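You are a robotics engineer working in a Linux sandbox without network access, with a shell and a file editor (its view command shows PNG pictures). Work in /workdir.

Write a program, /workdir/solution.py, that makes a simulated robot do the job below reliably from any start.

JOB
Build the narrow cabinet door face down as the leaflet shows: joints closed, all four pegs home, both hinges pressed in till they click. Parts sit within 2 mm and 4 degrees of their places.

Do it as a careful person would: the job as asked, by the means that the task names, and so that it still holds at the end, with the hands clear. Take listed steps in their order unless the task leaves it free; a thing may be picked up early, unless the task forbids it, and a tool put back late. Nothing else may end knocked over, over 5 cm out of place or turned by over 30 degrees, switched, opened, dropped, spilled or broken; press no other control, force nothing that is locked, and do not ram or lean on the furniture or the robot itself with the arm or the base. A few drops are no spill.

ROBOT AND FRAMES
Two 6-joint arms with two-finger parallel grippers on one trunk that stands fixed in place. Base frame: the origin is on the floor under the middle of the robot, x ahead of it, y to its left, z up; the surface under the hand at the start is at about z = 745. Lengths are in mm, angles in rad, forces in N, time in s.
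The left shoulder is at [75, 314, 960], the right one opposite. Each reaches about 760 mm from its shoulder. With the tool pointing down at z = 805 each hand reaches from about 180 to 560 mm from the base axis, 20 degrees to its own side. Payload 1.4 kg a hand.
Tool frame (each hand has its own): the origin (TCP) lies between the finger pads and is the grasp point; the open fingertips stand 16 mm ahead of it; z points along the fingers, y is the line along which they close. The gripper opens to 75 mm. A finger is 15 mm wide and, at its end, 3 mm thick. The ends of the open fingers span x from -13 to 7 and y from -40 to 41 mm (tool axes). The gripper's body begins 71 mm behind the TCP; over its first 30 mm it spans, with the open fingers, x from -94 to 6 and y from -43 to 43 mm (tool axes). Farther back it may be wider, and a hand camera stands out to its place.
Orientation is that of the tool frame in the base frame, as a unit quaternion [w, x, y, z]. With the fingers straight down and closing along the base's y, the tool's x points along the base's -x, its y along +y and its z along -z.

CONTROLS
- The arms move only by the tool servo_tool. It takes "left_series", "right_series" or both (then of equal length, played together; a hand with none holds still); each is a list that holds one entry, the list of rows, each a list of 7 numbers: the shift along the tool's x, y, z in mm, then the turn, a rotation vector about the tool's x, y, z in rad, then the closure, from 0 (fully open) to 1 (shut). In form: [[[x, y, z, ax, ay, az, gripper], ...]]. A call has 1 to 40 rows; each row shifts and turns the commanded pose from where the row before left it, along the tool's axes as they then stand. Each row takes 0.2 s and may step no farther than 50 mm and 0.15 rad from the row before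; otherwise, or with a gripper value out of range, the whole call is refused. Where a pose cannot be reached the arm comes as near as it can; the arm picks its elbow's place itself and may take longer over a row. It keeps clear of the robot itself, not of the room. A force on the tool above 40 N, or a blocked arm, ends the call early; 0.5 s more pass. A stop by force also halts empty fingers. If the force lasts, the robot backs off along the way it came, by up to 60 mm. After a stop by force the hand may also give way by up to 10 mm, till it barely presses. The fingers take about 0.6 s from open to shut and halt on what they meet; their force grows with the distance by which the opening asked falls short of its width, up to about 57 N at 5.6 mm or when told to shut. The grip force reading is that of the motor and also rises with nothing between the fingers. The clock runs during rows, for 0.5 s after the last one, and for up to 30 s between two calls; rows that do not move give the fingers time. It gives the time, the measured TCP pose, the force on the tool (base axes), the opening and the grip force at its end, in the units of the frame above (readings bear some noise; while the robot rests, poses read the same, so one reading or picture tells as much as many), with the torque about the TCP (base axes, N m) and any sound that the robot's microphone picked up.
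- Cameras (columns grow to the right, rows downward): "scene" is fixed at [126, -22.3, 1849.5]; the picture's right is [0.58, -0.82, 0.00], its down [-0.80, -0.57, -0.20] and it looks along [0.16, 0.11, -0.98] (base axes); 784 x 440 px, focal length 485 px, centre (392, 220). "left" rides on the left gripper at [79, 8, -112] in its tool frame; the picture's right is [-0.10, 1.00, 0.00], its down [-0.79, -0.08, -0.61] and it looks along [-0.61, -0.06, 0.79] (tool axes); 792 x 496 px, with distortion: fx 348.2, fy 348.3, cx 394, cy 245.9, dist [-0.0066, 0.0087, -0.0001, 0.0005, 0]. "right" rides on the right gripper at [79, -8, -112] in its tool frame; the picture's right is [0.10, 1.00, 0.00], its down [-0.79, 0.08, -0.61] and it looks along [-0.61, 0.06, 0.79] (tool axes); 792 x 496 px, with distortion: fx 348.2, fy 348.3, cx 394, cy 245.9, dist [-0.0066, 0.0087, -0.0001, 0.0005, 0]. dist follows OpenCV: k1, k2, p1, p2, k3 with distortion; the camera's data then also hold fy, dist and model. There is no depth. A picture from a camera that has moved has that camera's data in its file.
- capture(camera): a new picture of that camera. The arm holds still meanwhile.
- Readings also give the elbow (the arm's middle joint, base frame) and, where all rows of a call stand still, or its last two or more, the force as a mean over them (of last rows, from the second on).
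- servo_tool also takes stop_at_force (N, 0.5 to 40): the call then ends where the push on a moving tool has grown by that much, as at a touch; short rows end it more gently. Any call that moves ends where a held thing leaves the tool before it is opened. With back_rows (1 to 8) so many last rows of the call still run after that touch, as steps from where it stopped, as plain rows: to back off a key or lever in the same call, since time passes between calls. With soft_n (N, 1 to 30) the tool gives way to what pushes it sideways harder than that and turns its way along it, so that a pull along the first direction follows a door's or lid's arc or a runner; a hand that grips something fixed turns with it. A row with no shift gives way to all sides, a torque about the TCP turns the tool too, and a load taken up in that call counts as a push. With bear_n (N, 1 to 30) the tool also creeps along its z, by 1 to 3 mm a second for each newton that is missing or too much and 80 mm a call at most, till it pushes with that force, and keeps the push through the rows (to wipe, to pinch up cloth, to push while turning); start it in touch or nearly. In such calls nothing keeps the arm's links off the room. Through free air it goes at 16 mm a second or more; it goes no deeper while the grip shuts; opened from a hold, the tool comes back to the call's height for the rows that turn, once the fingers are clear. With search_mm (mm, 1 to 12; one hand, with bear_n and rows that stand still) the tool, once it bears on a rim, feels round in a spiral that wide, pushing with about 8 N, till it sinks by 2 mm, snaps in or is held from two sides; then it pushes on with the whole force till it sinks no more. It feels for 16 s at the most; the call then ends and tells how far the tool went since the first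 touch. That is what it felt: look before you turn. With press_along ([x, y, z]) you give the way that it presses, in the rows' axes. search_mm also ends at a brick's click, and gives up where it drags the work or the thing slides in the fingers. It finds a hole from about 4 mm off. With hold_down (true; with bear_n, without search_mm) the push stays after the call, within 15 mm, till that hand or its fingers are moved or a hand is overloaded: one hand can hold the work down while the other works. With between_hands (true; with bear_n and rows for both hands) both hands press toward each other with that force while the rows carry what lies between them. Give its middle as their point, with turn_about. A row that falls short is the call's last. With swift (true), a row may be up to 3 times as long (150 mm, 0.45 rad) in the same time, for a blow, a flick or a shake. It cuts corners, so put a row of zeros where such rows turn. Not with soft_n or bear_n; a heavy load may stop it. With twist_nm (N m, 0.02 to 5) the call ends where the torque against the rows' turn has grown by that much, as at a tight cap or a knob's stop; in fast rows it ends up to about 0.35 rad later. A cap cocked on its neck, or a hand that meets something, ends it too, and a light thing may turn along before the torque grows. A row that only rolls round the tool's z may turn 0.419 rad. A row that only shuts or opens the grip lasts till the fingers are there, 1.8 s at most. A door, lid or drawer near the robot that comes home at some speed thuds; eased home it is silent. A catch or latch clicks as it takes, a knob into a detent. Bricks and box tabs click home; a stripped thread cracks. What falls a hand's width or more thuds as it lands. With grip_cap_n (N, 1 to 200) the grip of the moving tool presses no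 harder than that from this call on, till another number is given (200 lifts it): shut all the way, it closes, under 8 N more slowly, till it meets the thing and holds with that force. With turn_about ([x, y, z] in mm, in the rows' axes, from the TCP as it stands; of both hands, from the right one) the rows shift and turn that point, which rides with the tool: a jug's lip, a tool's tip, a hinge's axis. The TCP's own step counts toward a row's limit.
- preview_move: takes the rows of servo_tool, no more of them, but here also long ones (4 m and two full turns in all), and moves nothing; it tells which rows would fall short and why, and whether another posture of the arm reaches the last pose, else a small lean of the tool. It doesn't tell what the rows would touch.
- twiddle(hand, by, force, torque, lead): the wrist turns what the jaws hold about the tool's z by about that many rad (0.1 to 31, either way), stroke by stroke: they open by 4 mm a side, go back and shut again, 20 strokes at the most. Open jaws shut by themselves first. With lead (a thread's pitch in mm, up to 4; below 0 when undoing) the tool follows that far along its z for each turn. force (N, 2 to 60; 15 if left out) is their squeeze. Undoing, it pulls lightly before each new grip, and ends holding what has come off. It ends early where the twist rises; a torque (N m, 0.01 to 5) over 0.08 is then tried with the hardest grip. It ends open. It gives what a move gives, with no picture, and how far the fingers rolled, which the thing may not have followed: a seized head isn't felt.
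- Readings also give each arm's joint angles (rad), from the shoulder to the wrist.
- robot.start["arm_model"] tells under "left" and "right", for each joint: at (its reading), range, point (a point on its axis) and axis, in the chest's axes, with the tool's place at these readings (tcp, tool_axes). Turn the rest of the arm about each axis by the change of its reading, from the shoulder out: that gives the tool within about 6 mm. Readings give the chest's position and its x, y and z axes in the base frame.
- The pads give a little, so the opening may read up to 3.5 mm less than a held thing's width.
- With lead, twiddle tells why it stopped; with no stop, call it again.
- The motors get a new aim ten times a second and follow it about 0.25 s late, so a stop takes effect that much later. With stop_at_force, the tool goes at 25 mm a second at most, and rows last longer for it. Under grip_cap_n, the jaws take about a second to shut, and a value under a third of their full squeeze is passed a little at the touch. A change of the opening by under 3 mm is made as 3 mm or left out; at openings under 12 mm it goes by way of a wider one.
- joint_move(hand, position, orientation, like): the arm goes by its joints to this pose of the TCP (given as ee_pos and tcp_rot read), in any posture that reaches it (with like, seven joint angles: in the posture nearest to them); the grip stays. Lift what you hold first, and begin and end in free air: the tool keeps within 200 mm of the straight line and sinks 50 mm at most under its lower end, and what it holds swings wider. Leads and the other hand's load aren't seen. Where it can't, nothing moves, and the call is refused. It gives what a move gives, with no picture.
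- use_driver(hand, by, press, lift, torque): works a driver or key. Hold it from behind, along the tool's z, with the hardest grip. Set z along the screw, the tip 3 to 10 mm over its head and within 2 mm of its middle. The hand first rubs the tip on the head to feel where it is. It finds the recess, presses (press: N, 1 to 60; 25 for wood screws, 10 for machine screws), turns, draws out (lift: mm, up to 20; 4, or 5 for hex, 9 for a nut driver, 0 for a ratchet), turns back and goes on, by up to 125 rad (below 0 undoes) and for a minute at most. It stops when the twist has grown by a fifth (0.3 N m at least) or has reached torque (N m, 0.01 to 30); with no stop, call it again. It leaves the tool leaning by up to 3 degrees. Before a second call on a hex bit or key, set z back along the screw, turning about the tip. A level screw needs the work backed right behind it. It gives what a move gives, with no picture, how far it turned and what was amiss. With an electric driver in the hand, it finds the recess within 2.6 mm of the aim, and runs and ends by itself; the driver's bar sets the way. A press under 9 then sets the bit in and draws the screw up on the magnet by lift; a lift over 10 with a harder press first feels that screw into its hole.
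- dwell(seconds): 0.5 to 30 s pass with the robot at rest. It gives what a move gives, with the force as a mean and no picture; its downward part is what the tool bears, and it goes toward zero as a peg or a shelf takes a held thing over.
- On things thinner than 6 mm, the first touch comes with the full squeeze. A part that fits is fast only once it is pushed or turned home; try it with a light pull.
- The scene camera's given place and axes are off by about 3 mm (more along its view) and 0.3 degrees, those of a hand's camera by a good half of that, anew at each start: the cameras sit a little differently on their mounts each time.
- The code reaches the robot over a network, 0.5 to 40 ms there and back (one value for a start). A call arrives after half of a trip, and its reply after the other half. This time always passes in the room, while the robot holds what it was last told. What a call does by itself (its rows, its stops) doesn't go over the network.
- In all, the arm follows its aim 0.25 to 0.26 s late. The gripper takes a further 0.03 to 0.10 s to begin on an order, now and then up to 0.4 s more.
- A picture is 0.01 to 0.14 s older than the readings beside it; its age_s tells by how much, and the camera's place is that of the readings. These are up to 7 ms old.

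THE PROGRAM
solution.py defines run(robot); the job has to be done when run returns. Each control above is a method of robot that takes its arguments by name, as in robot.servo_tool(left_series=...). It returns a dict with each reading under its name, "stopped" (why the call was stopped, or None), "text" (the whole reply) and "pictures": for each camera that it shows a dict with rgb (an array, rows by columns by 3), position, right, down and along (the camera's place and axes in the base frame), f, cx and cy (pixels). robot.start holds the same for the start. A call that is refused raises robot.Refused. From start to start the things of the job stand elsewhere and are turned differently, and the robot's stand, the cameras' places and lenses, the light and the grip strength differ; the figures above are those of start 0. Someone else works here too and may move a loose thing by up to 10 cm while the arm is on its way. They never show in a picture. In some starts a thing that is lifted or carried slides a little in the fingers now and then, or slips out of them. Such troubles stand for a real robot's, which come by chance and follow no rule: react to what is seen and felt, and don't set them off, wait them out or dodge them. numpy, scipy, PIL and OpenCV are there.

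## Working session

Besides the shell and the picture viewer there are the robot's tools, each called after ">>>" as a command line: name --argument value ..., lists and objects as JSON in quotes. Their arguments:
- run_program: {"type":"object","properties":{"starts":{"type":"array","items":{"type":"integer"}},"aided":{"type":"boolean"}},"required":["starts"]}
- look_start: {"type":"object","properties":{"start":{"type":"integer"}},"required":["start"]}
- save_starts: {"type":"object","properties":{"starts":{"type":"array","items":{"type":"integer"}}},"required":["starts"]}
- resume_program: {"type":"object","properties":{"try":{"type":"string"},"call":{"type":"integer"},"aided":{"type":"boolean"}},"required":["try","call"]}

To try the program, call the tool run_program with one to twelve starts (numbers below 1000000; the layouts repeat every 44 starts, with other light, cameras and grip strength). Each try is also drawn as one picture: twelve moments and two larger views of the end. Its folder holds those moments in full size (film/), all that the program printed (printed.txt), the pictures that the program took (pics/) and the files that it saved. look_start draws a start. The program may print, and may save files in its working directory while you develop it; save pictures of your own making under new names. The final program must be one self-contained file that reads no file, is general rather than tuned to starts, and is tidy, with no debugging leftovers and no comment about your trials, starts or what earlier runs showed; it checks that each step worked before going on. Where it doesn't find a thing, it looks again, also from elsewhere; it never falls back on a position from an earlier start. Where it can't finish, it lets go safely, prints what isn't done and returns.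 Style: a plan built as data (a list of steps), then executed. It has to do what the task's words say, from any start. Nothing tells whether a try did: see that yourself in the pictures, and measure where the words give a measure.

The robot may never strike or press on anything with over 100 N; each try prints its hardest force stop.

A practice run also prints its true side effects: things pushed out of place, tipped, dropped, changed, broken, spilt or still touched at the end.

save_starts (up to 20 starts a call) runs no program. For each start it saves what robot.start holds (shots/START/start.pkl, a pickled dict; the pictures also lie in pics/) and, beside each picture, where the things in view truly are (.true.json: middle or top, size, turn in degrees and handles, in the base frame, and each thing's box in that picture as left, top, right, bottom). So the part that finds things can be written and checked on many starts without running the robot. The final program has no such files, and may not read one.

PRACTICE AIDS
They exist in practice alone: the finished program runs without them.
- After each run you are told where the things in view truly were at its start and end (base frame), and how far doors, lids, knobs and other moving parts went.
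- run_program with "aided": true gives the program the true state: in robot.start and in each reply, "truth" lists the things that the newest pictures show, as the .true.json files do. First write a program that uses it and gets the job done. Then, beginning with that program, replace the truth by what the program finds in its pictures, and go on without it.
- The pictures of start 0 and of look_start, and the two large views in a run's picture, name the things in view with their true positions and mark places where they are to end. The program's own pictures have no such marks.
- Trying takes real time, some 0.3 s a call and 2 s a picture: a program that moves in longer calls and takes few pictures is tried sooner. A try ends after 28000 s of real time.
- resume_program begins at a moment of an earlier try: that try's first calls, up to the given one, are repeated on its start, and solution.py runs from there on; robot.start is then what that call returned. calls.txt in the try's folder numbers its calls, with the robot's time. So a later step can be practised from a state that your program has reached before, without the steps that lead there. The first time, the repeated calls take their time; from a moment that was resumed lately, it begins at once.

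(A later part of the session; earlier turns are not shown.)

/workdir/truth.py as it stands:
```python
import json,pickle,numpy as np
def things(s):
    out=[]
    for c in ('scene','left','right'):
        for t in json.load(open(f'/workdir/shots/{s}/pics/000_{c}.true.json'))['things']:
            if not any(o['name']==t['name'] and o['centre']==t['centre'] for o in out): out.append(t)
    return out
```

```bash
cd /workdir && cat solution.py; echo ------; cat devrun.py; echo -----; cat src/p1_geometry.py src/p2_shapes.py
```

```text
import sys; sys.path.insert(0,'/workdir')
from devrun import *
from p8_job import *
def run(robot):
    tap=Tap(robot); J=Job(tap); shots=[]
    pic=J.picture
    def picture(arm):
        v=pic(arm); v.n=tap.n; shots.append(dict(n=tap.n,pic=tap.pic,truth=tap.truth,arm=v.arm,q=v.q,drive=v.drive,opening=arm.opening)); return v
    J.picture=picture
    try:
        for h in ('right','left'):
            t=time.process_time(); J.calibrate(h); print(h,'cpu',time.process_time()-t)
    finally:
        pickle.dump(dict(shots=shots,start={k:v for k,v in robot.start.items()},log=tap.log),open('log.pkl','wb'))
------
"""dev harness: logs calls and views, saves checkpoints"""
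import sys,pickle,time,os,traceback
sys.path.insert(0,'/workdir/src')
import numpy as np
np.set_printoptions(precision=2,suppress=True,linewidth=200)
class Tap:
    def __init__(self,robot):
        self.r=robot; self.start=robot.start; self.Refused=robot.Refused; self.n=0; self.truth=robot.start.get('truth'); self.log=[]; self.pic=None
    def __getattr__(self,name):
        if name.startswith('__'): raise AttributeError(name)
        f=getattr(self.r,name)
        def call(**k):
            r=f(**k); self.n+=1
            if name=='capture': self.truth=r.get('truth'); self.pic=r['pictures'][k['camera']]
            else: self.log.append((self.n,name,{a:b for a,b in r.items() if a not in('pictures','truth')}))
            return r
        return call
-----
"""Builds the narrow cabinet door: rails, panel, plain stile, pegs and hinges, in the leaflet's order.

Lengths are in mm, angles in rad and forces in N. The door frame has its origin under the middle of the
bored stile, x toward the fence, y to the left and z up.
"""
import itertools

import cv2
import numpy as np
from scipy.spatial import ConvexHull
from scipy.spatial.transform import Rotation


class Setback(Exception):
    """An attempt did not work; the step may be tried again."""


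# ---------------------------------------------------------------- poses

DOWN = np.diag([-1.0, 1.0, -1.0])
UP = np.array([0.0, 0.0, 1.0])
DEG = np.pi / 180


def rx(a):
    c, s = np.cos(a), np.sin(a)
    return np.array([[1, 0, 0], [0, c, -s], [0, s, c]])


def ry(a):
    c, s = np.cos(a), np.sin(a)
    return np.array([[c, 0, s], [0, 1, 0], [-s, 0, c]])


def rz(a):
    c, s = np.cos(a), np.sin(a)
    return np.array([[c, -s, 0], [s, c, 0], [0, 0, 1]])


def rot(vector):
    return cv2.Rodrigues(np.array(vector, float))[0]


def rotvec(R):
    return Rotation.from_matrix(R[:3, :3]).as_rotvec()


def pose(R=None, p=(0, 0, 0)):
    T = np.eye(4)
    if R is not None:
        T[:3, :3] = R
    T[:3, 3] = p
    return T


def at(x=0.0, y=0.0, z=0.0, yaw=0.0):
    return pose(rz(yaw), (x, y, z))


def inv(T):
    return pose(T[:3, :3].T, -T[:3, :3].T @ T[:3, 3])


def apply(T, points):
    return np.asarray(points, float) @ T[:3, :3].T + T[:3, 3]


def unit(v):
    return v / (np.linalg.norm(v, axis=-1, keepdims=True) + 1e-12)


def nudge(T, x):
    """T shifted by x[:3] and turned about its own origin by x[3:], both along the outer axes."""
    return pose(rot(x[3:6]) @ T[:3, :3], T[:3, 3] + x[:3])


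def gap(A, B):
    """The nudge that takes A to B."""
    return np.r_[B[:3, 3] - A[:3, 3], rotvec(B[:3, :3] @ A[:3, :3].T)]


def raised(T, height):
    return at(z=height) @ T


def yaw_of(T):
    return np.arctan2(-T[0, 1], T[1, 1])


def tilt_of(T):
    return np.arccos(np.clip(T[2, 2], -1, 1))


def levers(frames, axes, point):
    """How a body at point moves when it is turned about each axis through each frame's origin."""
    axes = np.array(axes)
    return np.vstack([np.cross(axes, point - np.array([F[:3, 3] for F in frames])).T, axes.T])


# ---------------------------------------------------------------- arm kinematics

SIDE = {'left': 1, 'right': -1}
JOINT_LOW = np.array([-2.583, -1.535, 0.035, -1.535, -1.535, -2.059])
JOINT_HIGH = np.array([3.019, 2.059, 3.054, 1.535, 1.535, 2.059])
STIFFNESS = np.array([80.0, 80.0, 80.0, 10.0, 10.0, 10.0])
WRIST = np.array([-44.0, 0.0, -166.3])


def read_joints(reply, hand):
    return np.array(reply[hand + '_joint angles'])[[0, 1, 3, 4, 5, 6]] - (0, 0, 0, 0, np.pi / 2, 0)


def links(hand, q):
    """The frames of the six joints and of the tool."""
    s = SIDE[hand]
    frames = [pose(rz(-s * q[0]), (60, 300 * s, 960))]
    for R, p in ((ry(q[1]), (20, 0, 0)), (ry(q[2] - np.pi / 2), (0, 0, 264)), (ry(q[3] - np.pi / 2), (245, 0, 60)),
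                 (rx(s * q[4]), (0, 0, -74)), (rz(s * q[5]), (0, 0, 0)), (DOWN, (-44, 0, -166.3))):
        frames.append(frames[-1] @ pose(R, p))
    return frames


def forward(hand, q):
    return links(hand, q)[-1]


def jacobian(hand, q, point=None):
    s, L = SIDE[hand], links(hand, q)
    axes = [-s * L[0][:3, 2], L[1][:3, 1], L[2][:3, 1], L[3][:3, 1], s * L[4][:3, 0], s * L[5][:3, 2]]
    return levers(L[:6], axes, L[6][:3, 3] if point is None else point)


def inverse(hand, T):
    """The joints that put the tool at T, or None if it is out of reach."""
    s = SIDE[hand]
    w = apply(T, WRIST) - (60, 300 * s, 960)
    azimuth = np.arctan2(w[1], w[0])
    M = rz(-azimuth) @ T[:3, :3] @ DOWN
    pitch, lean, roll = np.arctan2(M[0, 2], M[2, 2]), -np.arcsin(np.clip(M[1, 2], -1, 1)), np.arctan2(M[1, 0], M[1, 1])
    x, z = np.hypot(w[0], w[1]) - 20 + 74 * np.sin(pitch), w[2] + 74 * np.cos(pitch)
    upper, fore = 264, np.hypot(245, 60)
    c = (x * x + z * z - upper ** 2 - fore ** 2) / (2 * upper * fore)
    if abs(c) > 1:
        return None
    bend = np.arccos(c)
    shoulder = np.arctan2(x, z) - np.arctan2(fore * np.sin(bend), upper + fore * c)
    elbow = bend + np.arctan2(60, 245)
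    return np.array([-s * azimuth, shoulder, elbow, pitch - shoulder - elbow + np.pi, s * lean, s * roll])
from p1_geometry import *
# ---------------------------------------------------------------- shapes


class Solid:
    """A convex body: its planes, and its edges with the normals of the two faces that meet there."""

    def __init__(self, corners):
        self.corners = np.array(corners, float)
        hull = ConvexHull(self.corners)
        faces = hull.equations
        self.planes = np.unique(np.round(faces, 5), axis=0)
        self.edges = [(*self.corners[np.delete(triangle, k)], faces[i, :3], faces[j, :3])
                      for i, (triangle, neighbours) in enumerate(zip(hull.simplices, hull.neighbors))
                      for k, j in enumerate(neighbours) if j > i and faces[i, :3] @ faces[j, :3] < 0.9999]

    def distance(self, points):
        return (points @ self.planes[:, :3].T + self.planes[:, 3]).max(1)

    def hides(self, eye, points, grow=-0.3):
        normals = self.planes[:, :3]
        slope = (points - eye) @ normals.T
        cut = -(normals @ eye + self.planes[:, 3] - grow) / np.where(slope == 0, 1e-9, slope)
        enter, leave = np.where(slope < 0, cut, 0).max(1), np.where(slope >= 0, cut, 1).min(1)
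        return np.maximum(enter, 0) < np.minimum(leave, 1)


def box(xs, ys, zs):
    return Solid(list(itertools.product(xs, ys, zs)))


def drum(x, y, rings, sides=20):
    angles = np.arange(sides) * 2 * np.pi / sides
    return Solid([(x + r * np.cos(a), y + r * np.sin(a), z) for r, z in rings for a in angles])


class Body:
    """Convex solids with points along their edges, to measure clearances."""

    def __init__(self, solids, step=7.0):
        self.solids = solids
        self.corners = np.vstack([s.corners for s in solids])
        inner = [a + t * (b - a) for s in solids for a, b, _, _ in s.edges
                 for t in np.linspace(0, 1, int(np.linalg.norm(b - a) / step) + 2)[1:-1]]
        self.points = np.vstack([self.corners] + inner)
        self.low, self.high = self.corners.min(0), self.corners.max(0)
        self.middle, self.radius = (self.low + self.high) / 2, np.linalg.norm(self.high - self.low) / 2

    def distance(self, points, enough):
        near = points[(np.maximum(self.low - points, points - self.high) < enough).all(1)]
        return min([enough] + [s.distance(near).min() for s in self.solids]) if len(near) else enough


def clearance(a, place_a, b, place_b, enough=30.0):
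    """The distance between two bodies, below zero where they overlap, and no more than enough."""
    T = inv(place_b) @ place_a
    middle = apply(T, a.middle)
    if np.linalg.norm(middle - np.clip(middle, b.low, b.high)) > a.radius + enough:
        return enough
    return min(b.distance(apply(T, a.points), enough), a.distance(apply(inv(T), b.points), enough))


class Shape(Body):
    """A body with the edges that a camera sees: outlines, creases, and lines and holes on its faces."""
    SMOOTH, CREASE, LINE, HOLE = range(4)

    def __init__(self, solids, holes=(), lines=(), step=3.0, bright=True):
        super().__init__(solids)
        self.bright = bright
        edges = [(a, b, n, m, (n - m) * np.sign(round(n[2] - m[2], 2)), self.CREASE if n @ m < 0.5 else self.SMOOTH)
                 for s in solids for a, b, n, m in s.edges]
        edges += [(np.array(a, float), np.array(b, float), n, n, light, self.LINE) for a, b, n, light in lines]
        rows = []
        for a, b, n, m, light, kind in edges:
            length = np.linalg.norm(b - a)
            count = max(1, round(min(length / step, 5 * np.sqrt(length / step))))
            rows += [np.r_[a + (k + 0.5) / count * (b - a), (b - a) / length, n, m, light, kind] for k in range(count)]
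        for x, y, z, r in holes:
            for a in np.linspace(0, 2 * np.pi, int(np.clip(2.5 * r, 12, 32)), endpoint=False):
                c, s = np.cos(a), np.sin(a)
                rows.append(np.r_[x + r * c, y + r * s, z, -s, c, 0, UP, UP, c, s, 0, self.HOLE])
        rows = np.array(rows)
        outside = rows[:, :3] + 0.3 * unit(rows[:, 6:9] + rows[:, 9:12])
        rows = rows[np.all([s.distance(outside) > 0.12 for s in solids], 0) | (rows[:, 15] >= self.LINE)]
        self.edge, self.tangent, self.face_a, self.face_b, self.light = np.split(rows[:, :15], 5, axis=1)
        self.kind = rows[:, 15]

    def seen_from(self, eye):
        """Which edge points show from eye, and toward which side of each the picture is lighter."""
        toward = unit(eye - self.edge)
        a, b = (self.face_a * toward).sum(1), (self.face_b * toward).sum(1)
        outline = (a > 0) != (b > 0)
        shows = outline | ((a > 0) & (b > 0) & (self.kind != self.SMOOTH))
        index = np.flatnonzero(shows & ((self.kind < self.LINE) | (a > 0.2)))
        for s in self.solids:
            index = index[~s.hides(eye, self.edge[index])]
        return index, np.where(outline[:, None], -(self.face_a + self.face_b), self.light)[index]


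def stile_shape(bored):
    holes = [(-12, y, 19, 4.15) for y in (-124, 124)]
    if bored:
        holes += [(3.5, y, 19, 17.6) for y in (-62, 62)] + [(-6, y + d, 19, 4.15) for y in (-62, 62) for d in (-24.5, 24.5)]
    return Shape([box((-26, 26), (-150, 150), (0, 19))], holes, [((-26, -141, 13), (-26, 141, 13), (-1, 0, 0), UP)])


def rail_shape():
    tenons = [Solid([(s * x, y, 9.5 + z * half) for x, half in ((24, 3), (48, 3), (52, 1.5)) for y in (-17, 17) for z in (-1, 1)])
              for s in (1, -1)]
    body = [box((-24, 24), (-26, 26), (13, 19)), box((-24, 24), (-19, 26), (6, 13)), box((-24, 24), (-26, 26), (0, 6))]
    return Shape(body + tenons, [(x, 0, 12.5, 4.4) for x in (-38, 38)], step=2)


def hinge_shape():
    cup = [drum(0, 0, [(16, 0), (17.4, 2.2), (17.4, 12)], 24), drum(0, 0, [(18, 12), (18, 13)], 24)]
    flange = [box((-18.25, 0.5), (-32, 32), (12, 13))]
    dowels = [drum(-9.5, y, [(2.5, 0.5), (4.1, 3), (4.1, 12)], 10) for y in (-24.5, 24.5)]
    arm = [box((-4, 6.5), (-5.5, 5.5), (12, 23.5)), box((-5.5, 7.75), (-8, 8), (23.5, 72))]
    return Shape(cup + flange + dowels + arm, step=2, bright=False)


BORED_STILE, PLAIN_STILE, RAIL, HINGE = stile_shape(True), stile_shape(False), rail_shape(), hinge_shape()
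PANEL = Shape([box((-29.5, 29.5), (-103, 103), (6.5, 12)), box((-17, 17), (-91, 91), (0, 6.5))])
PEG = Shape([drum(0, 0, [(3, 0), (4, 1.5), (4, 34.5), (3, 36)], 12)], step=1.5, bright=False)

BOARD_Z = 754.0
BOARD, FENCE, PEG_BLOCK = box((-280.5, 254.5), (-410, 410), (-9, 0)), box((30, 46), (-160, 160), (0, 14)), box((-62, 12), (223, 292), (0, 12))
BENCH = Shape([BOARD, FENCE, PEG_BLOCK], step=5, bright=False)
LEAFLET = Body([Solid([(x, y, z) for x, z in ((52, 0), (218, 275), (250, 275), (250, 0)) for y in (-212, 212)])], 15)
TABLE = Body([box((-900, 900), (-900, 900), (-60, -9))], 2000)
BESIDE_BOARD = Body([box((-280, 250), (-800, -425), (-9, 40))], 25)
SHELF = Body([box((-100, 165), (-425, 425), (845, 895))], 15)

FINGER = np.array([(7, 0, 16), (7, 3, 16), (0, 0, 16), (0, 3, 16), (7, 9, -12), (7, 27, -56), (7, 27, -72), (7, 0, -72),
                   (-62, 0, -45), (-62, 14, -45), (-62, 0, -72), (-62, 27, -72)], float)
HANDS = {}


def hand_body(opening):
    """The gripper with its wrist and camera, in the tool frame; the camera comes last."""
    half = round(opening / 2)
    if half not in HANDS:
        fingers = [Solid((FINGER + (0, half, 0)) * (1, s, 1)) for s in (1, -1)]
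        HANDS[half] = Body(fingers + [box((-94, 7), (-48, 48), (-104, -64)), drum(-44, 0, [(36, -104), (36, -200)], 8),
                                      box((0, 98), (-26, 26), (-140, -94))])
    return HANDS[half]
```

```bash
cd /workdir && cat runs/011_start0/printed.txt | head -50; cat runs/011_start0/calls.txt | cut -c1-150 | head -40; ls start0 start0/pics; python3 -c "
from truth import things
for t in things(0): print(t)"
```

```text
right cpu 1.9079007029999997
left cpu 1.8537825259999998
1 3.0 s servo_tool
2 3.8 s joint_move
3 6.7 s servo_tool
4 6.7 s capture
5 12.1 s servo_tool
6 12.1 s capture
7 18.6 s servo_tool
8 18.6 s capture
9 22.7 s servo_tool
10 22.7 s capture
11 27.4 s servo_tool
12 27.4 s capture
13 30.6 s servo_tool
14 30.6 s capture
15 33.9 s servo_tool
16 33.9 s capture
17 37.1 s servo_tool
18 37.8 s joint_move
19 41.4 s servo_tool
20 41.4 s capture
21 46.5 s servo_tool
22 46.5 s capture
23 52.8 s servo_tool
24 52.8 s capture
25 57.2 s servo_tool
26 57.3 s capture
27 60.9 s servo_tool
28 61.0 s capture
29 64.4 s servo_tool
30 64.4 s capture
31 69.5 s servo_tool
32 69.5 s capture
start0:
pics

start0/pics:
000_left.json
000_left.png
000_right.json
000_right.png
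000_scene.json
000_scene.png
{'name': 'bored stile', 'centre': [501.0, 46.0, 763.0], 'size': [300.0, 52.0, 19.0], 'yaw': -90.0, 'tilt': 0, 'foot_top_z': [754.0, 773.0], 'box': [404, 124, 524, 210]}
{'name': 'plain stile', 'centre': [367.0, 427.0, 763.0], 'size': [300.0, 52.0, 19.0], 'yaw': -6.0, 'tilt': 0, 'foot_top_z': [754.0, 773.0], 'box': [246, 72, 350, 177]}
{'name': 'door rail', 'centre': [266.0, -87.0, 763.0], 'size': [52.0, 104.0, 19.0], 'yaw': -81.0, 'tilt': 0, 'foot_top_z': [754.0, 773.0], 'box': [438, 263, 467, 307]}
{'name': 'door rail', 'centre': [310.0, -289.0, 763.0], 'size': [52.0, 104.0, 19.0], 'yaw': 90.0, 'tilt': 0, 'foot_top_z': [754.0, 773.0], 'box': [548, 297, 561, 327]}
{'name': 'raised door panel', 'centre': [455.0, -239.0, 760.0], 'size': [206.0, 59.0, 12.0], 'yaw': -90.0, 'tilt': 0, 'foot_top_z': [754.0, 766.0], 'box': [538, 226, 604, 292]}
{'name': 'walnut peg', 'centre': [451.0, 326.0, 772.0], 'size': [8.0, 8.0, 36.0], 'yaw': -90.0, 'tilt': 0, 'foot_top_z': [754.0, 790.0]}
{'name': 'walnut peg', 'centre': [451.0, 281.0, 772.0], 'size': [8.0, 8.0, 36.0], 'yaw': -90.0, 'tilt': 0, 'foot_top_z': [754.0, 790.0]}
{'name': 'walnut peg', 'centre': [501.0, 326.0, 772.0], 'size': [8.0, 8.0, 36.0], 'yaw': -90.0, 'tilt': 0, 'foot_top_z': [754.0, 790.0]}
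{'name': 'walnut peg', 'centre': [501.0, 281.0, 772.0], 'size': [8.0, 8.0, 36.0], 'yaw': -90.0, 'tilt': 0, 'foot_top_z': [754.0, 790.0]}
{'name': 'press-in hinge', 'centre': [290.0, 304.0, 790.0], 'size': [64.0, 36.0, 72.0], 'yaw': -90.0, 'tilt': 0, 'foot_top_z': [754.0, 826.0], 'box': [305, 164, 332, 191]}
{'name': 'press-in hinge', 'centre': [224.0, 250.0, 760.0], 'size': [64.0, 36.0, 72.0], 'yaw': -89.0, 'tilt': 117, 'foot_top_z': [728.0, 792.0], 'box': [311, 194, 341, 229]}
{'name': 'door layout board', 'centre': [488.0, 46.0, 756.0], 'size': [820.0, 535.0, 23.0], 'yaw': -90.0, 'tilt': 0, 'foot_top_z': [745.0, 768.0], 'box': [265, 2, 669, 355]}
{'name': 'cabinet door leaflet', 'centre': [651.0, 46.0, 887.0], 'size': [420.0, 193.0, 265.0], 'yaw': -90.0, 'tilt': 0, 'foot_top_z': [754.0, 1019.0], 'box': [403, 0, 640, 201]}
```

View /workdir/runs/011_start0/film.png

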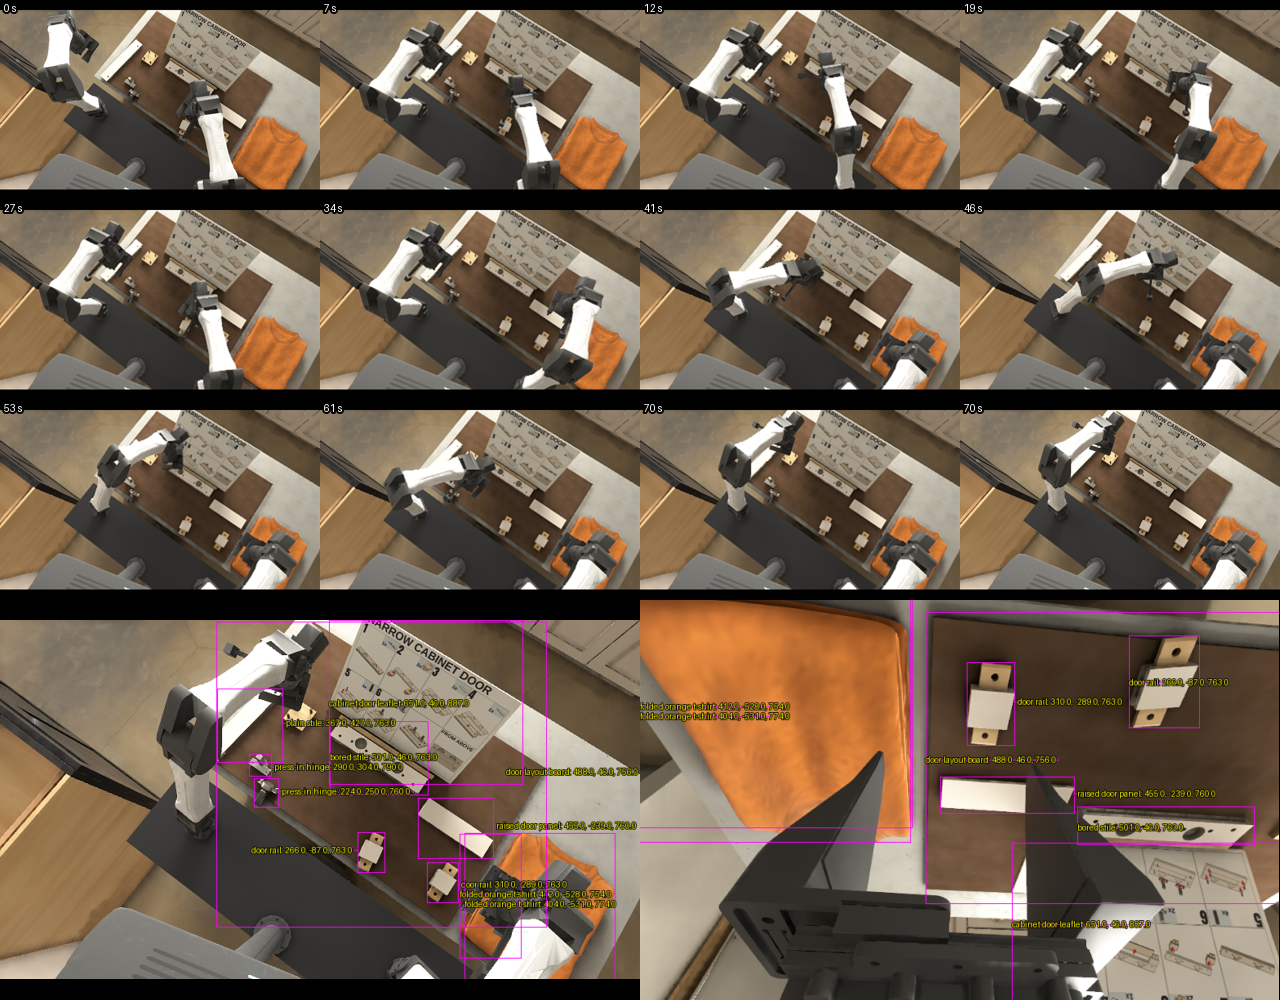

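>>> run_program --starts '[12,13,43,3,9,20,25,30,36,40]' --aided true

```text
start 12: the program ran to its end; ended at 65 s after 32 calls; force stops 0; side effects: none; picture: runs/012_start12/film.png
truly, at the start (base frame, mm): bored stile middle [451.0, 96.0, 763.0], turned -90.0 degrees; plain stile middle [346.0, 461.0, 763.0], turned 0.0 degrees; door rail middle [240.0, -133.0, 763.0], turned -134.0 degrees; door rail middle [218.0, -241.0, 763.0], turned -73.0 degrees; raised door panel middle [405.0, -189.0, 760.0], turned -90.0 degrees; walnut peg middle [401.0, 376.0, 772.0], turned -90.0 degrees; walnut peg middle [401.0, 331.0, 772.0], turned -90.0 degrees; walnut peg middle [451.0, 376.0, 772.0], turned -90.0 degrees; walnut peg middle [451.0, 331.0, 772.0], turned -90.0 degrees; press-in hinge middle [240.0, 354.0, 790.0], turned -90.0 degrees; press-in hinge middle [320.0, 354.0, 790.0], turned -90.0 degrees; door layout board middle [438.0, 96.0, 756.0], turned -90.0 degrees; cabinet door leaflet middle [601.0, 96.0, 887.0], turned -90.0 degrees
truly, at the end (base frame, mm): bored stile middle [451.0, 96.0, 763.0], turned -90.0 degrees; plain stile middle [346.0, 461.0, 763.0], turned 0.0 degrees; door rail middle [240.0, -133.0, 763.0], turned -134.0 degrees; door rail middle [218.0, -241.0, 763.0], turned -73.0 degrees; raised door panel middle [405.0, -189.0, 760.0], turned -90.0 degrees; walnut peg middle [401.0, 376.0, 772.0], turned -90.0 degrees; walnut peg middle [401.0, 331.0, 772.0], turned -90.0 degrees; walnut peg middle [451.0, 376.0, 772.0], turned -90.0 degrees; walnut peg middle [451.0, 331.0, 772.0], turned -90.0 degrees; press-in hinge middle [240.0, 354.0, 790.0], turned -90.0 degrees; press-in hinge middle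 [320.0, 354.0, 790.0], turned -90.0 degrees; folded orange t-shirt middle [354.0, -481.0, 774.0], turned -89.0 degrees; folded orange t-shirt middle [362.0, -478.0, 754.0], turned -91.0 degrees; door layout board middle [438.0, 96.0, 756.0], turned -90.0 degrees; cabinet door leaflet middle [601.0, 96.0, 887.0], turned -90.0 degrees
right cpu 1.703144865
left cpu 1.6530455179999999

start 13: the program ran to its end; ended at 64 s after 32 calls; force stops 0; side effects: none; picture: runs/012_start13/film.png
truly, at the start (base frame, mm): bored stile middle [500.0, -4.0, 763.0], turned -90.0 degrees; plain stile middle [383.0, 412.0, 762.0], turned 5.0 degrees; door rail middle [295.0, -191.0, 763.0], turned 73.0 degrees; door rail middle [372.0, -75.0, 763.0], turned -96.0 degrees; raised door panel middle [455.0, -289.0, 760.0], turned -90.0 degrees; walnut peg middle [451.0, 276.0, 772.0], turned -90.0 degrees; walnut peg middle [451.0, 231.0, 772.0], turned -90.0 degrees; walnut peg middle [501.0, 276.0, 772.0], turned -90.0 degrees; walnut peg middle [501.0, 231.0, 772.0], turned -90.0 degrees; press-in hinge middle [531.0, 285.0, 766.0], turned -139.0 degrees; press-in hinge middle [351.0, 318.0, 766.0], turned -124.0 degrees; door layout board middle [488.0, -4.0, 756.0], turned -90.0 degrees; cabinet door leaflet middle [651.0, -4.0, 887.0], turned -90.0 degrees
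truly, at the end (base frame, mm): bored stile middle [500.0, -4.0, 763.0], turned -90.0 degrees; plain stile middle [383.0, 412.0, 762.0], turned 5.0 degrees; door rail middle [295.0, -191.0, 763.0], turned 73.0 degrees; door rail middle [372.0, -75.0, 763.0], turned -96.0 degrees; raised door panel middle [455.0, -289.0, 760.0], turned -90.0 degrees; walnut peg middle [451.0, 276.0, 772.0], turned -90.0 degrees; walnut peg middle [451.0, 231.0, 772.0], turned -90.0 degrees; walnut peg middle [501.0, 276.0, 772.0], turned -90.0 degrees; walnut peg middle [501.0, 231.0, 772.0], turned -90.0 degrees; press-in hinge middle [531.0, 285.0, 766.0], turned -139.0 degrees; press-in hinge middle [351.0, 318.0, 766.0], turned -124.0 degrees; folded orange t-shirt middle [404.0, -581.0, 774.0], turned -89.0 degrees; folded orange t-shirt middle [412.0, -578.0, 754.0], turned -91.0 degrees; door layout board middle [488.0, -4.0, 756.0], turned -90.0 degrees; cabinet door leaflet middle [651.0, -4.0, 887.0], turned -90.0 degrees
right cpu 1.7754439889999998
left cpu 1.684078628

start 43: the program ran to its end; ended at 69 s after 32 calls; force stops 0; side effects: none; picture: runs/012_start43/film.png
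truly, at the start (base frame, mm): bored stile middle [451.0, 96.0, 763.0], turned -90.0 degrees; plain stile middle [387.0, 517.0, 761.0], turned -1.0 degrees; door rail middle [255.0, -161.0, 763.0], turned 88.0 degrees; raised door panel middle [405.0, -189.0, 760.0], turned -90.0 degrees; press-in hinge middle [233.0, 377.0, 766.0], turned 81.0 degrees; press-in hinge middle [320.0, 354.0, 790.0], turned -90.0 degrees; folded orange t-shirt middle [354.0, -481.0, 774.0], turned -89.0 degrees; folded orange t-shirt middle [362.0, -478.0, 754.0], turned -91.0 degrees
truly, at the end (base frame, mm): bored stile middle [451.0, 96.0, 763.0], turned -90.0 degrees; plain stile middle [387.0, 517.0, 761.0], turned -1.0 degrees; door rail middle [275.0, 16.0, 763.0], turned -92.0 degrees; door rail middle [255.0, -161.0, 763.0], turned 88.0 degrees; raised door panel middle [405.0, -189.0, 760.0], turned -90.0 degrees; walnut peg middle [401.0, 376.0, 772.0], turned -90.0 degrees; walnut peg middle [401.0, 331.0, 772.0], turned -90.0 degrees; walnut peg middle [451.0, 376.0, 772.0], turned -90.0 degrees; walnut peg middle [451.0, 331.0, 772.0], turned -90.0 degrees; press-in hinge middle [233.0, 377.0, 766.0], turned 81.0 degrees; press-in hinge middle [320.0, 354.0, 790.0], turned -90.0 degrees; folded orange t-shirt middle [354.0, -481.0, 774.0], turned -89.0 degrees; folded orange t-shirt middle [362.0, -478.0, 754.0], turned -91.0 degrees; door layout board middle [438.0, 96.0, 756.0], turned -90.0 degrees; cabinet door leaflet middle [601.0, 96.0, 887.0], turned -90.0 degrees
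right cpu 1.7791433060000001
left cpu 1.646285824

start 3: the program ran to its end; ended at 72 s after 32 calls; force stops 0; side effects: none; picture: runs/012_start3/film.png
truly, at the start (base frame, mm): bored stile middle [551.0, 46.0, 763.0], turned -90.0 degrees; plain stile middle [446.0, 411.0, 763.0], turned 0.0 degrees; door rail middle [364.0, -160.0, 763.0], turned -11.0 degrees; door rail middle [360.0, -289.0, 763.0], turned 90.0 degrees; raised door panel middle [505.0, -239.0, 760.0], turned -90.0 degrees; walnut peg middle [501.0, 326.0, 772.0], turned -90.0 degrees; walnut peg middle [501.0, 281.0, 772.0], turned -90.0 degrees; walnut peg middle [551.0, 326.0, 772.0], turned -90.0 degrees; walnut peg middle [551.0, 281.0, 772.0], turned -90.0 degrees; press-in hinge middle [315.0, 320.0, 766.0], turned 98.0 degrees; press-in hinge middle [464.0, 308.0, 771.0], turned 88.0 degrees; door layout board middle [538.0, 46.0, 756.0], turned -90.0 degrees
truly, at the end (base frame, mm): bored stile middle [551.0, 46.0, 763.0], turned -90.0 degrees; plain stile middle [446.0, 411.0, 763.0], turned 0.0 degrees; door rail middle [364.0, -160.0, 763.0], turned -11.0 degrees; door rail middle [360.0, -289.0, 763.0], turned 90.0 degrees; raised door panel middle [505.0, -239.0, 760.0], turned -90.0 degrees; walnut peg middle [501.0, 326.0, 772.0], turned -90.0 degrees; walnut peg middle [501.0, 281.0, 772.0], turned -90.0 degrees; walnut peg middle [551.0, 326.0, 772.0], turned -90.0 degrees; walnut peg middle [551.0, 281.0, 772.0], turned -90.0 degrees; press-in hinge middle [315.0, 320.0, 766.0], turned 98.0 degrees; press-in hinge middle [464.0, 308.0, 771.0], turned 88.0 degrees; folded orange t-shirt middle [454.0, -531.0, 774.0], turned -89.0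 degrees; folded orange t-shirt middle [462.0, -528.0, 754.0], turned -91.0 degrees; door layout board middle [538.0, 46.0, 756.0], turned -90.0 degrees; cabinet door leaflet middle [701.0, 46.0, 887.0], turned -90.0 degrees
right cpu 1.7873921289999999
left cpu 1.6641453080000002

start 9: the program ran to its end; ended at 69 s after 32 calls; force stops 0; side effects: none; picture: runs/012_start9/film.png
truly, at the start (base frame, mm): bored stile middle [461.0, 111.0, 763.0], turned -90.0 degrees; plain stile middle [359.0, 477.0, 763.0], turned 0.0 degrees; door rail middle [271.0, -32.0, 763.0], turned -174.0 degrees; door rail middle [243.0, -162.0, 763.0], turned -31.0 degrees; raised door panel middle [414.0, -173.0, 760.0], turned -90.0 degrees; walnut peg middle [414.0, 392.0, 772.0], turned -90.0 degrees; walnut peg middle [413.0, 347.0, 772.0], turned -90.0 degrees; walnut peg middle [464.0, 391.0, 772.0], turned -90.0 degrees; walnut peg middle [463.0, 346.0, 772.0], turned -90.0 degrees; press-in hinge middle [227.0, 367.0, 766.0], turned 46.0 degrees; press-in hinge middle [322.0, 385.0, 766.0], turned -78.0 degrees; door layout board middle [449.0, 111.0, 756.0], turned -90.0 degrees; cabinet door leaflet middle [612.0, 110.0, 887.0], turned -90.0 degrees
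truly, at the end (base frame, mm): bored stile middle [461.0, 111.0, 763.0], turned -90.0 degrees; plain stile middle [359.0, 477.0, 763.0], turned 0.0 degrees; door rail middle [271.0, -32.0, 763.0], turned -174.0 degrees; door rail middle [243.0, -162.0, 763.0], turned -31.0 degrees; raised door panel middle [414.0, -173.0, 760.0], turned -90.0 degrees; walnut peg middle [414.0, 392.0, 772.0], turned -90.0 degrees; walnut peg middle [413.0, 347.0, 772.0], turned -90.0 degrees; walnut peg middle [464.0, 391.0, 772.0], turned -90.0 degrees; walnut peg middle [463.0, 346.0, 772.0], turned -90.0 degrees; press-in hinge middle [227.0, 367.0, 766.0], turned 46.0 degrees; press-in hinge middle [322.0, 385.0, 766.0], turned -78.0 degrees; folded orange t-shirt middle [354.0, -481.0, 774.0], turned -89.0 degrees; folded orange t-shirt middle [362.0, -478.0, 754.0], turned -91.0 degrees; door layout board middle [449.0, 111.0, 756.0], turned -90.0 degrees; cabinet door leaflet middle [612.0, 110.0, 887.0], turned -90.0 degrees
right cpu 1.811223665
left cpu 1.636257293

start 20: the program ran to its end; ended at 69 s after 32 calls; force stops 0; side effects: none; picture: runs/012_start20/film.png
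truly, at the start (base frame, mm): bored stile middle [559.0, 7.0, 763.0], turned -89.0 degrees; plain stile middle [594.0, 355.0, 763.0], turned -4.0 degrees; door rail middle [349.0, -75.0, 763.0], turned -94.0 degrees; door rail middle [372.0, -330.0, 763.0], turned 91.0 degrees; raised door panel middle [516.0, -278.0, 760.0], turned -89.0 degrees; walnut peg middle [506.0, 287.0, 772.0], turned -89.0 degrees; walnut peg middle [506.0, 242.0, 772.0], turned -89.0 degrees; walnut peg middle [556.0, 287.0, 772.0], turned -89.0 degrees; walnut peg middle [556.0, 242.0, 772.0], turned -89.0 degrees; press-in hinge middle [373.0, 253.0, 766.0], turned -52.0 degrees; press-in hinge middle [371.0, 369.0, 766.0], turned 134.0 degrees; door layout board middle [546.0, 7.0, 756.0], turned -89.0 degrees
truly, at the end (base frame, mm): bored stile middle [559.0, 7.0, 763.0], turned -89.0 degrees; plain stile middle [594.0, 355.0, 763.0], turned -4.0 degrees; door rail middle [349.0, -75.0, 763.0], turned -94.0 degrees; door rail middle [372.0, -330.0, 763.0], turned 91.0 degrees; raised door panel middle [516.0, -278.0, 760.0], turned -89.0 degrees; walnut peg middle [506.0, 287.0, 772.0], turned -89.0 degrees; walnut peg middle [506.0, 242.0, 772.0], turned -89.0 degrees; walnut peg middle [556.0, 287.0, 772.0], turned -89.0 degrees; walnut peg middle [556.0, 242.0, 772.0], turned -89.0 degrees; press-in hinge middle [373.0, 253.0, 766.0], turned -52.0 degrees; press-in hinge middle [371.0, 369.0, 766.0], turned 134.0 degrees; door layout board middle [546.0, 7.0, 756.0], turned -89.0 degrees; cabinet door leaflet middle [709.0, 9.0, 887.0], turned -89.0 degrees; folded orange t-shirt middle [454.0, -581.0, 774.0], turned -89.0 degrees; folded orange t-shirt middle [463.0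, -578.0, 754.0], turned -91.0 degrees
right cpu 1.797572539
left cpu 1.6657056899999998

start 25: the program ran to its end; ended at 82 s after 33 calls; force stops 0; side effects: none; picture: runs/012_start25/film.png
truly, at the start (base frame, mm): bored stile middle [601.0, 96.0, 763.0], turned -90.0 degrees; plain stile middle [496.0, 461.0, 763.0], turned 0.0 degrees; door rail middle [382.0, -84.0, 763.0], turned -170.0 degrees; door rail middle [368.0, -236.0, 763.0], turned -171.0 degrees; raised door panel middle [555.0, -189.0, 760.0], turned -90.0 degrees; walnut peg middle [551.0, 376.0, 772.0], turned -90.0 degrees; walnut peg middle [551.0, 331.0, 772.0], turned -90.0 degrees; walnut peg middle [601.0, 376.0, 772.0], turned -90.0 degrees; press-in hinge middle [391.0, 394.0, 766.0], turned -179.0 degrees; press-in hinge middle [491.0, 389.0, 766.0], turned 20.0 degrees; door layout board middle [588.0, 96.0, 756.0], turned -90.0 degrees
truly, at the end (base frame, mm): bored stile middle [601.0, 96.0, 763.0], turned -90.0 degrees; plain stile middle [496.0, 461.0, 763.0], turned 0.0 degrees; door rail middle [382.0, -84.0, 763.0], turned -170.0 degrees; door rail middle [368.0, -236.0, 763.0], turned -171.0 degrees; raised door panel middle [555.0, -189.0, 760.0], turned -90.0 degrees; walnut peg middle [551.0, 376.0, 772.0], turned -90.0 degrees; walnut peg middle [551.0, 331.0, 772.0], turned -90.0 degrees; walnut peg middle [601.0, 376.0, 772.0], turned -90.0 degrees; walnut peg middle [601.0, 331.0, 772.0], turned -90.0 degrees; press-in hinge middle [391.0, 394.0, 766.0], turned -179.0 degrees; press-in hinge middle [491.0, 389.0, 766.0], turned 20.0 degrees; folded orange t-shirt middle [504.0, -481.0, 774.0], turned -89.0 degrees; folded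 orange t-shirt middle [512.0, -478.0, 754.0], turned -91.0 degrees; door layout board middle [588.0, 96.0, 756.0], turned -90.0 degrees; cabinet door leaflet middle [751.0, 96.0, 887.0], turned -90.0 degrees
right cpu 1.844324962
left cpu 1.6645516210000002

start 30: the program ran to its end; ended at 70 s after 32 calls; force stops 0; side effects: none; picture: runs/012_start30/film.png
truly, at the start (base frame, mm): bored stile middle [451.0, 146.0, 763.0], turned -90.0 degrees; plain stile middle [346.0, 511.0, 763.0], turned 0.0 degrees; door rail middle [235.0, 47.0, 763.0], turned -112.0 degrees; door rail middle [246.0, -197.0, 763.0], turned 98.0 degrees; raised door panel middle [405.0, -139.0, 760.0], turned -90.0 degrees; walnut peg middle [401.0, 426.0, 772.0], turned -90.0 degrees; walnut peg middle [401.0, 381.0, 772.0], turned -90.0 degrees; walnut peg middle [451.0, 426.0, 772.0], turned -90.0 degrees; walnut peg middle [451.0, 381.0, 772.0], turned -90.0 degrees; press-in hinge middle [240.0, 404.0, 790.0], turned -90.0 degrees; press-in hinge middle [334.0, 446.0, 766.0], turned -175.0 degrees; door layout board middle [438.0, 146.0, 756.0], turned -90.0 degrees; cabinet door leaflet middle [601.0, 146.0, 887.0], turned -90.0 degrees
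truly, at the end (base frame, mm): bored stile middle [451.0, 146.0, 763.0], turned -90.0 degrees; plain stile middle [346.0, 511.0, 763.0], turned 0.0 degrees; door rail middle [235.0, 47.0, 763.0], turned -112.0 degrees; door rail middle [246.0, -197.0, 763.0], turned 98.0 degrees; raised door panel middle [405.0, -139.0, 760.0], turned -90.0 degrees; walnut peg middle [401.0, 426.0, 772.0], turned -90.0 degrees; walnut peg middle [451.0, 426.0, 772.0], turned -90.0 degrees; walnut peg middle [451.0, 381.0, 772.0], turned -90.0 degrees; press-in hinge middle [240.0, 404.0, 790.0], turned -90.0 degrees; press-in hinge middle [334.0, 446.0, 766.0], turned -175.0 degrees; folded orange t-shirt middle [354.0, -431.0, 774.0], turned -89.0 degrees; folded orange t-shirt middle [363.0, -428.0, 754.0], turned -91.0 degrees; door layout board middle [438.0, 146.0, 756.0], turned -90.0 degrees; cabinet door leaflet middle [601.0, 146.0, 887.0], turned -90.0 degrees
right cpu 1.823417327
left cpu 1.6281385370000003

start 36: the program ran to its end; ended at 64 s after 32 calls; force stops 0; side effects: none; picture: runs/012_start36/film.png
truly, at the start (base frame, mm): bored stile middle [500.0, -4.0, 763.0], turned -90.0 degrees; plain stile middle [396.0, 361.0, 763.0], turned 0.0 degrees; door rail middle [269.0, -240.0, 763.0], turned 107.0 degrees; door rail middle [292.0, -341.0, 763.0], turned -85.0 degrees; raised door panel middle [455.0, -289.0, 760.0], turned -90.0 degrees; walnut peg middle [451.0, 276.0, 772.0], turned -90.0 degrees; walnut peg middle [451.0, 231.0, 772.0], turned -90.0 degrees; walnut peg middle [501.0, 276.0, 772.0], turned -90.0 degrees; walnut peg middle [501.0, 231.0, 772.0], turned -90.0 degrees; press-in hinge middle [290.0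, 254.0, 790.0], turned -90.0 degrees; press-in hinge middle [400.0, 271.0, 766.0], turned 109.0 degrees; door layout board middle [488.0, -4.0, 756.0], turned -90.0 degrees; cabinet door leaflet middle [651.0, -4.0, 887.0], turned -90.0 degrees
truly, at the end (base frame, mm): bored stile middle [500.0, -4.0, 763.0], turned -90.0 degrees; plain stile middle [396.0, 361.0, 763.0], turned 0.0 degrees; door rail middle [269.0, -240.0, 763.0], turned 107.0 degrees; door rail middle [292.0, -341.0, 763.0], turned -85.0 degrees; raised door panel middle [455.0, -289.0, 760.0], turned -90.0 degrees; walnut peg middle [451.0, 276.0, 772.0], turned -90.0 degrees; walnut peg middle [451.0, 231.0, 772.0], turned -90.0 degrees; walnut peg middle [501.0, 276.0, 772.0], turned -90.0 degrees; walnut peg middle [501.0, 231.0, 772.0], turned -90.0 degrees; press-in hinge middle [290.0, 254.0, 790.0], turned -90.0 degrees; press-in hinge middle [400.0, 271.0, 766.0], turned 109.0 degrees; folded orange t-shirt middle [404.0, -581.0, 774.0], turned -89.0 degrees; folded orange t-shirt middle [412.0, -578.0, 754.0], turned -91.0 degrees; door layout board middle [488.0, -4.0, 756.0], turned -90.0 degrees; cabinet door leaflet middle [651.0, -4.0, 887.0], turned -90.0 degrees
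right cpu 1.7314074659999998
left cpu 1.69821074

start 40: the program ran to its end; ended at 67 s after 32 calls; force stops 0; side effects: none; picture: runs/012_start40/film.png
truly, at the start (base frame, mm): bored stile middle [550.0, -4.0, 763.0], turned -90.0 degrees; plain stile middle [422.0, 406.0, 763.0], turned -172.0 degrees; door rail middle [344.0, -90.0, 763.0], turned 26.0 degrees; door rail middle [360.0, -339.0, 763.0], turned 90.0 degrees; raised door panel middle [505.0, -289.0, 760.0], turned -90.0 degrees; walnut peg middle [500.0, 276.0, 772.0], turned -90.0 degrees; walnut peg middle [500.0, 231.0, 772.0], turned -90.0 degrees; walnut peg middle [550.0, 276.0, 772.0], turned -90.0 degrees; walnut peg middle [550.0, 231.0, 772.0], turned -90.0 degrees; press-in hinge middle [294.0, 271.0, 765.0], turned -62.0 degrees; press-in hinge middle [427.0, 302.0, 766.0], turned -179.0 degrees; door layout board middle [538.0, -4.0, 756.0], turned -90.0 degrees; cabinet door leaflet middle [701.0, -4.0, 887.0], turned -90.0 degrees
truly, at the end (base frame, mm): bored stile middle [550.0, -4.0, 763.0], turned -90.0 degrees; plain stile middle [422.0, 406.0, 763.0], turned -172.0 degrees; door rail middle [344.0, -90.0, 763.0], turned 26.0 degrees; door rail middle [360.0, -339.0, 763.0], turned 90.0 degrees; raised door panel middle [505.0, -289.0, 760.0], turned -90.0 degrees; walnut peg middle [500.0, 276.0, 772.0], turned -90.0 degrees; walnut peg middle [500.0, 231.0, 772.0], turned -90.0 degrees; walnut peg middle [550.0, 276.0, 772.0], turned -90.0 degrees; walnut peg middle [550.0, 231.0, 772.0], turned -90.0 degrees; press-in hinge middle [294.0, 271.0, 765.0], turned -62.0 degrees; press-in hinge middle [427.0, 302.0, 766.0], turned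 -179.0 degrees; door layout board middle [538.0, -4.0, 756.0], turned -90.0 degrees; folded orange t-shirt middle [454.0, -581.0, 774.0], turned -89.0 degrees; folded orange t-shirt middle [463.0, -578.0, 754.0], turned -91.0 degrees; cabinet door leaflet middle [701.0, -4.0, 887.0], turned -90.0 degrees
right cpu 1.804681977
left cpu 1.6233761859999998
```

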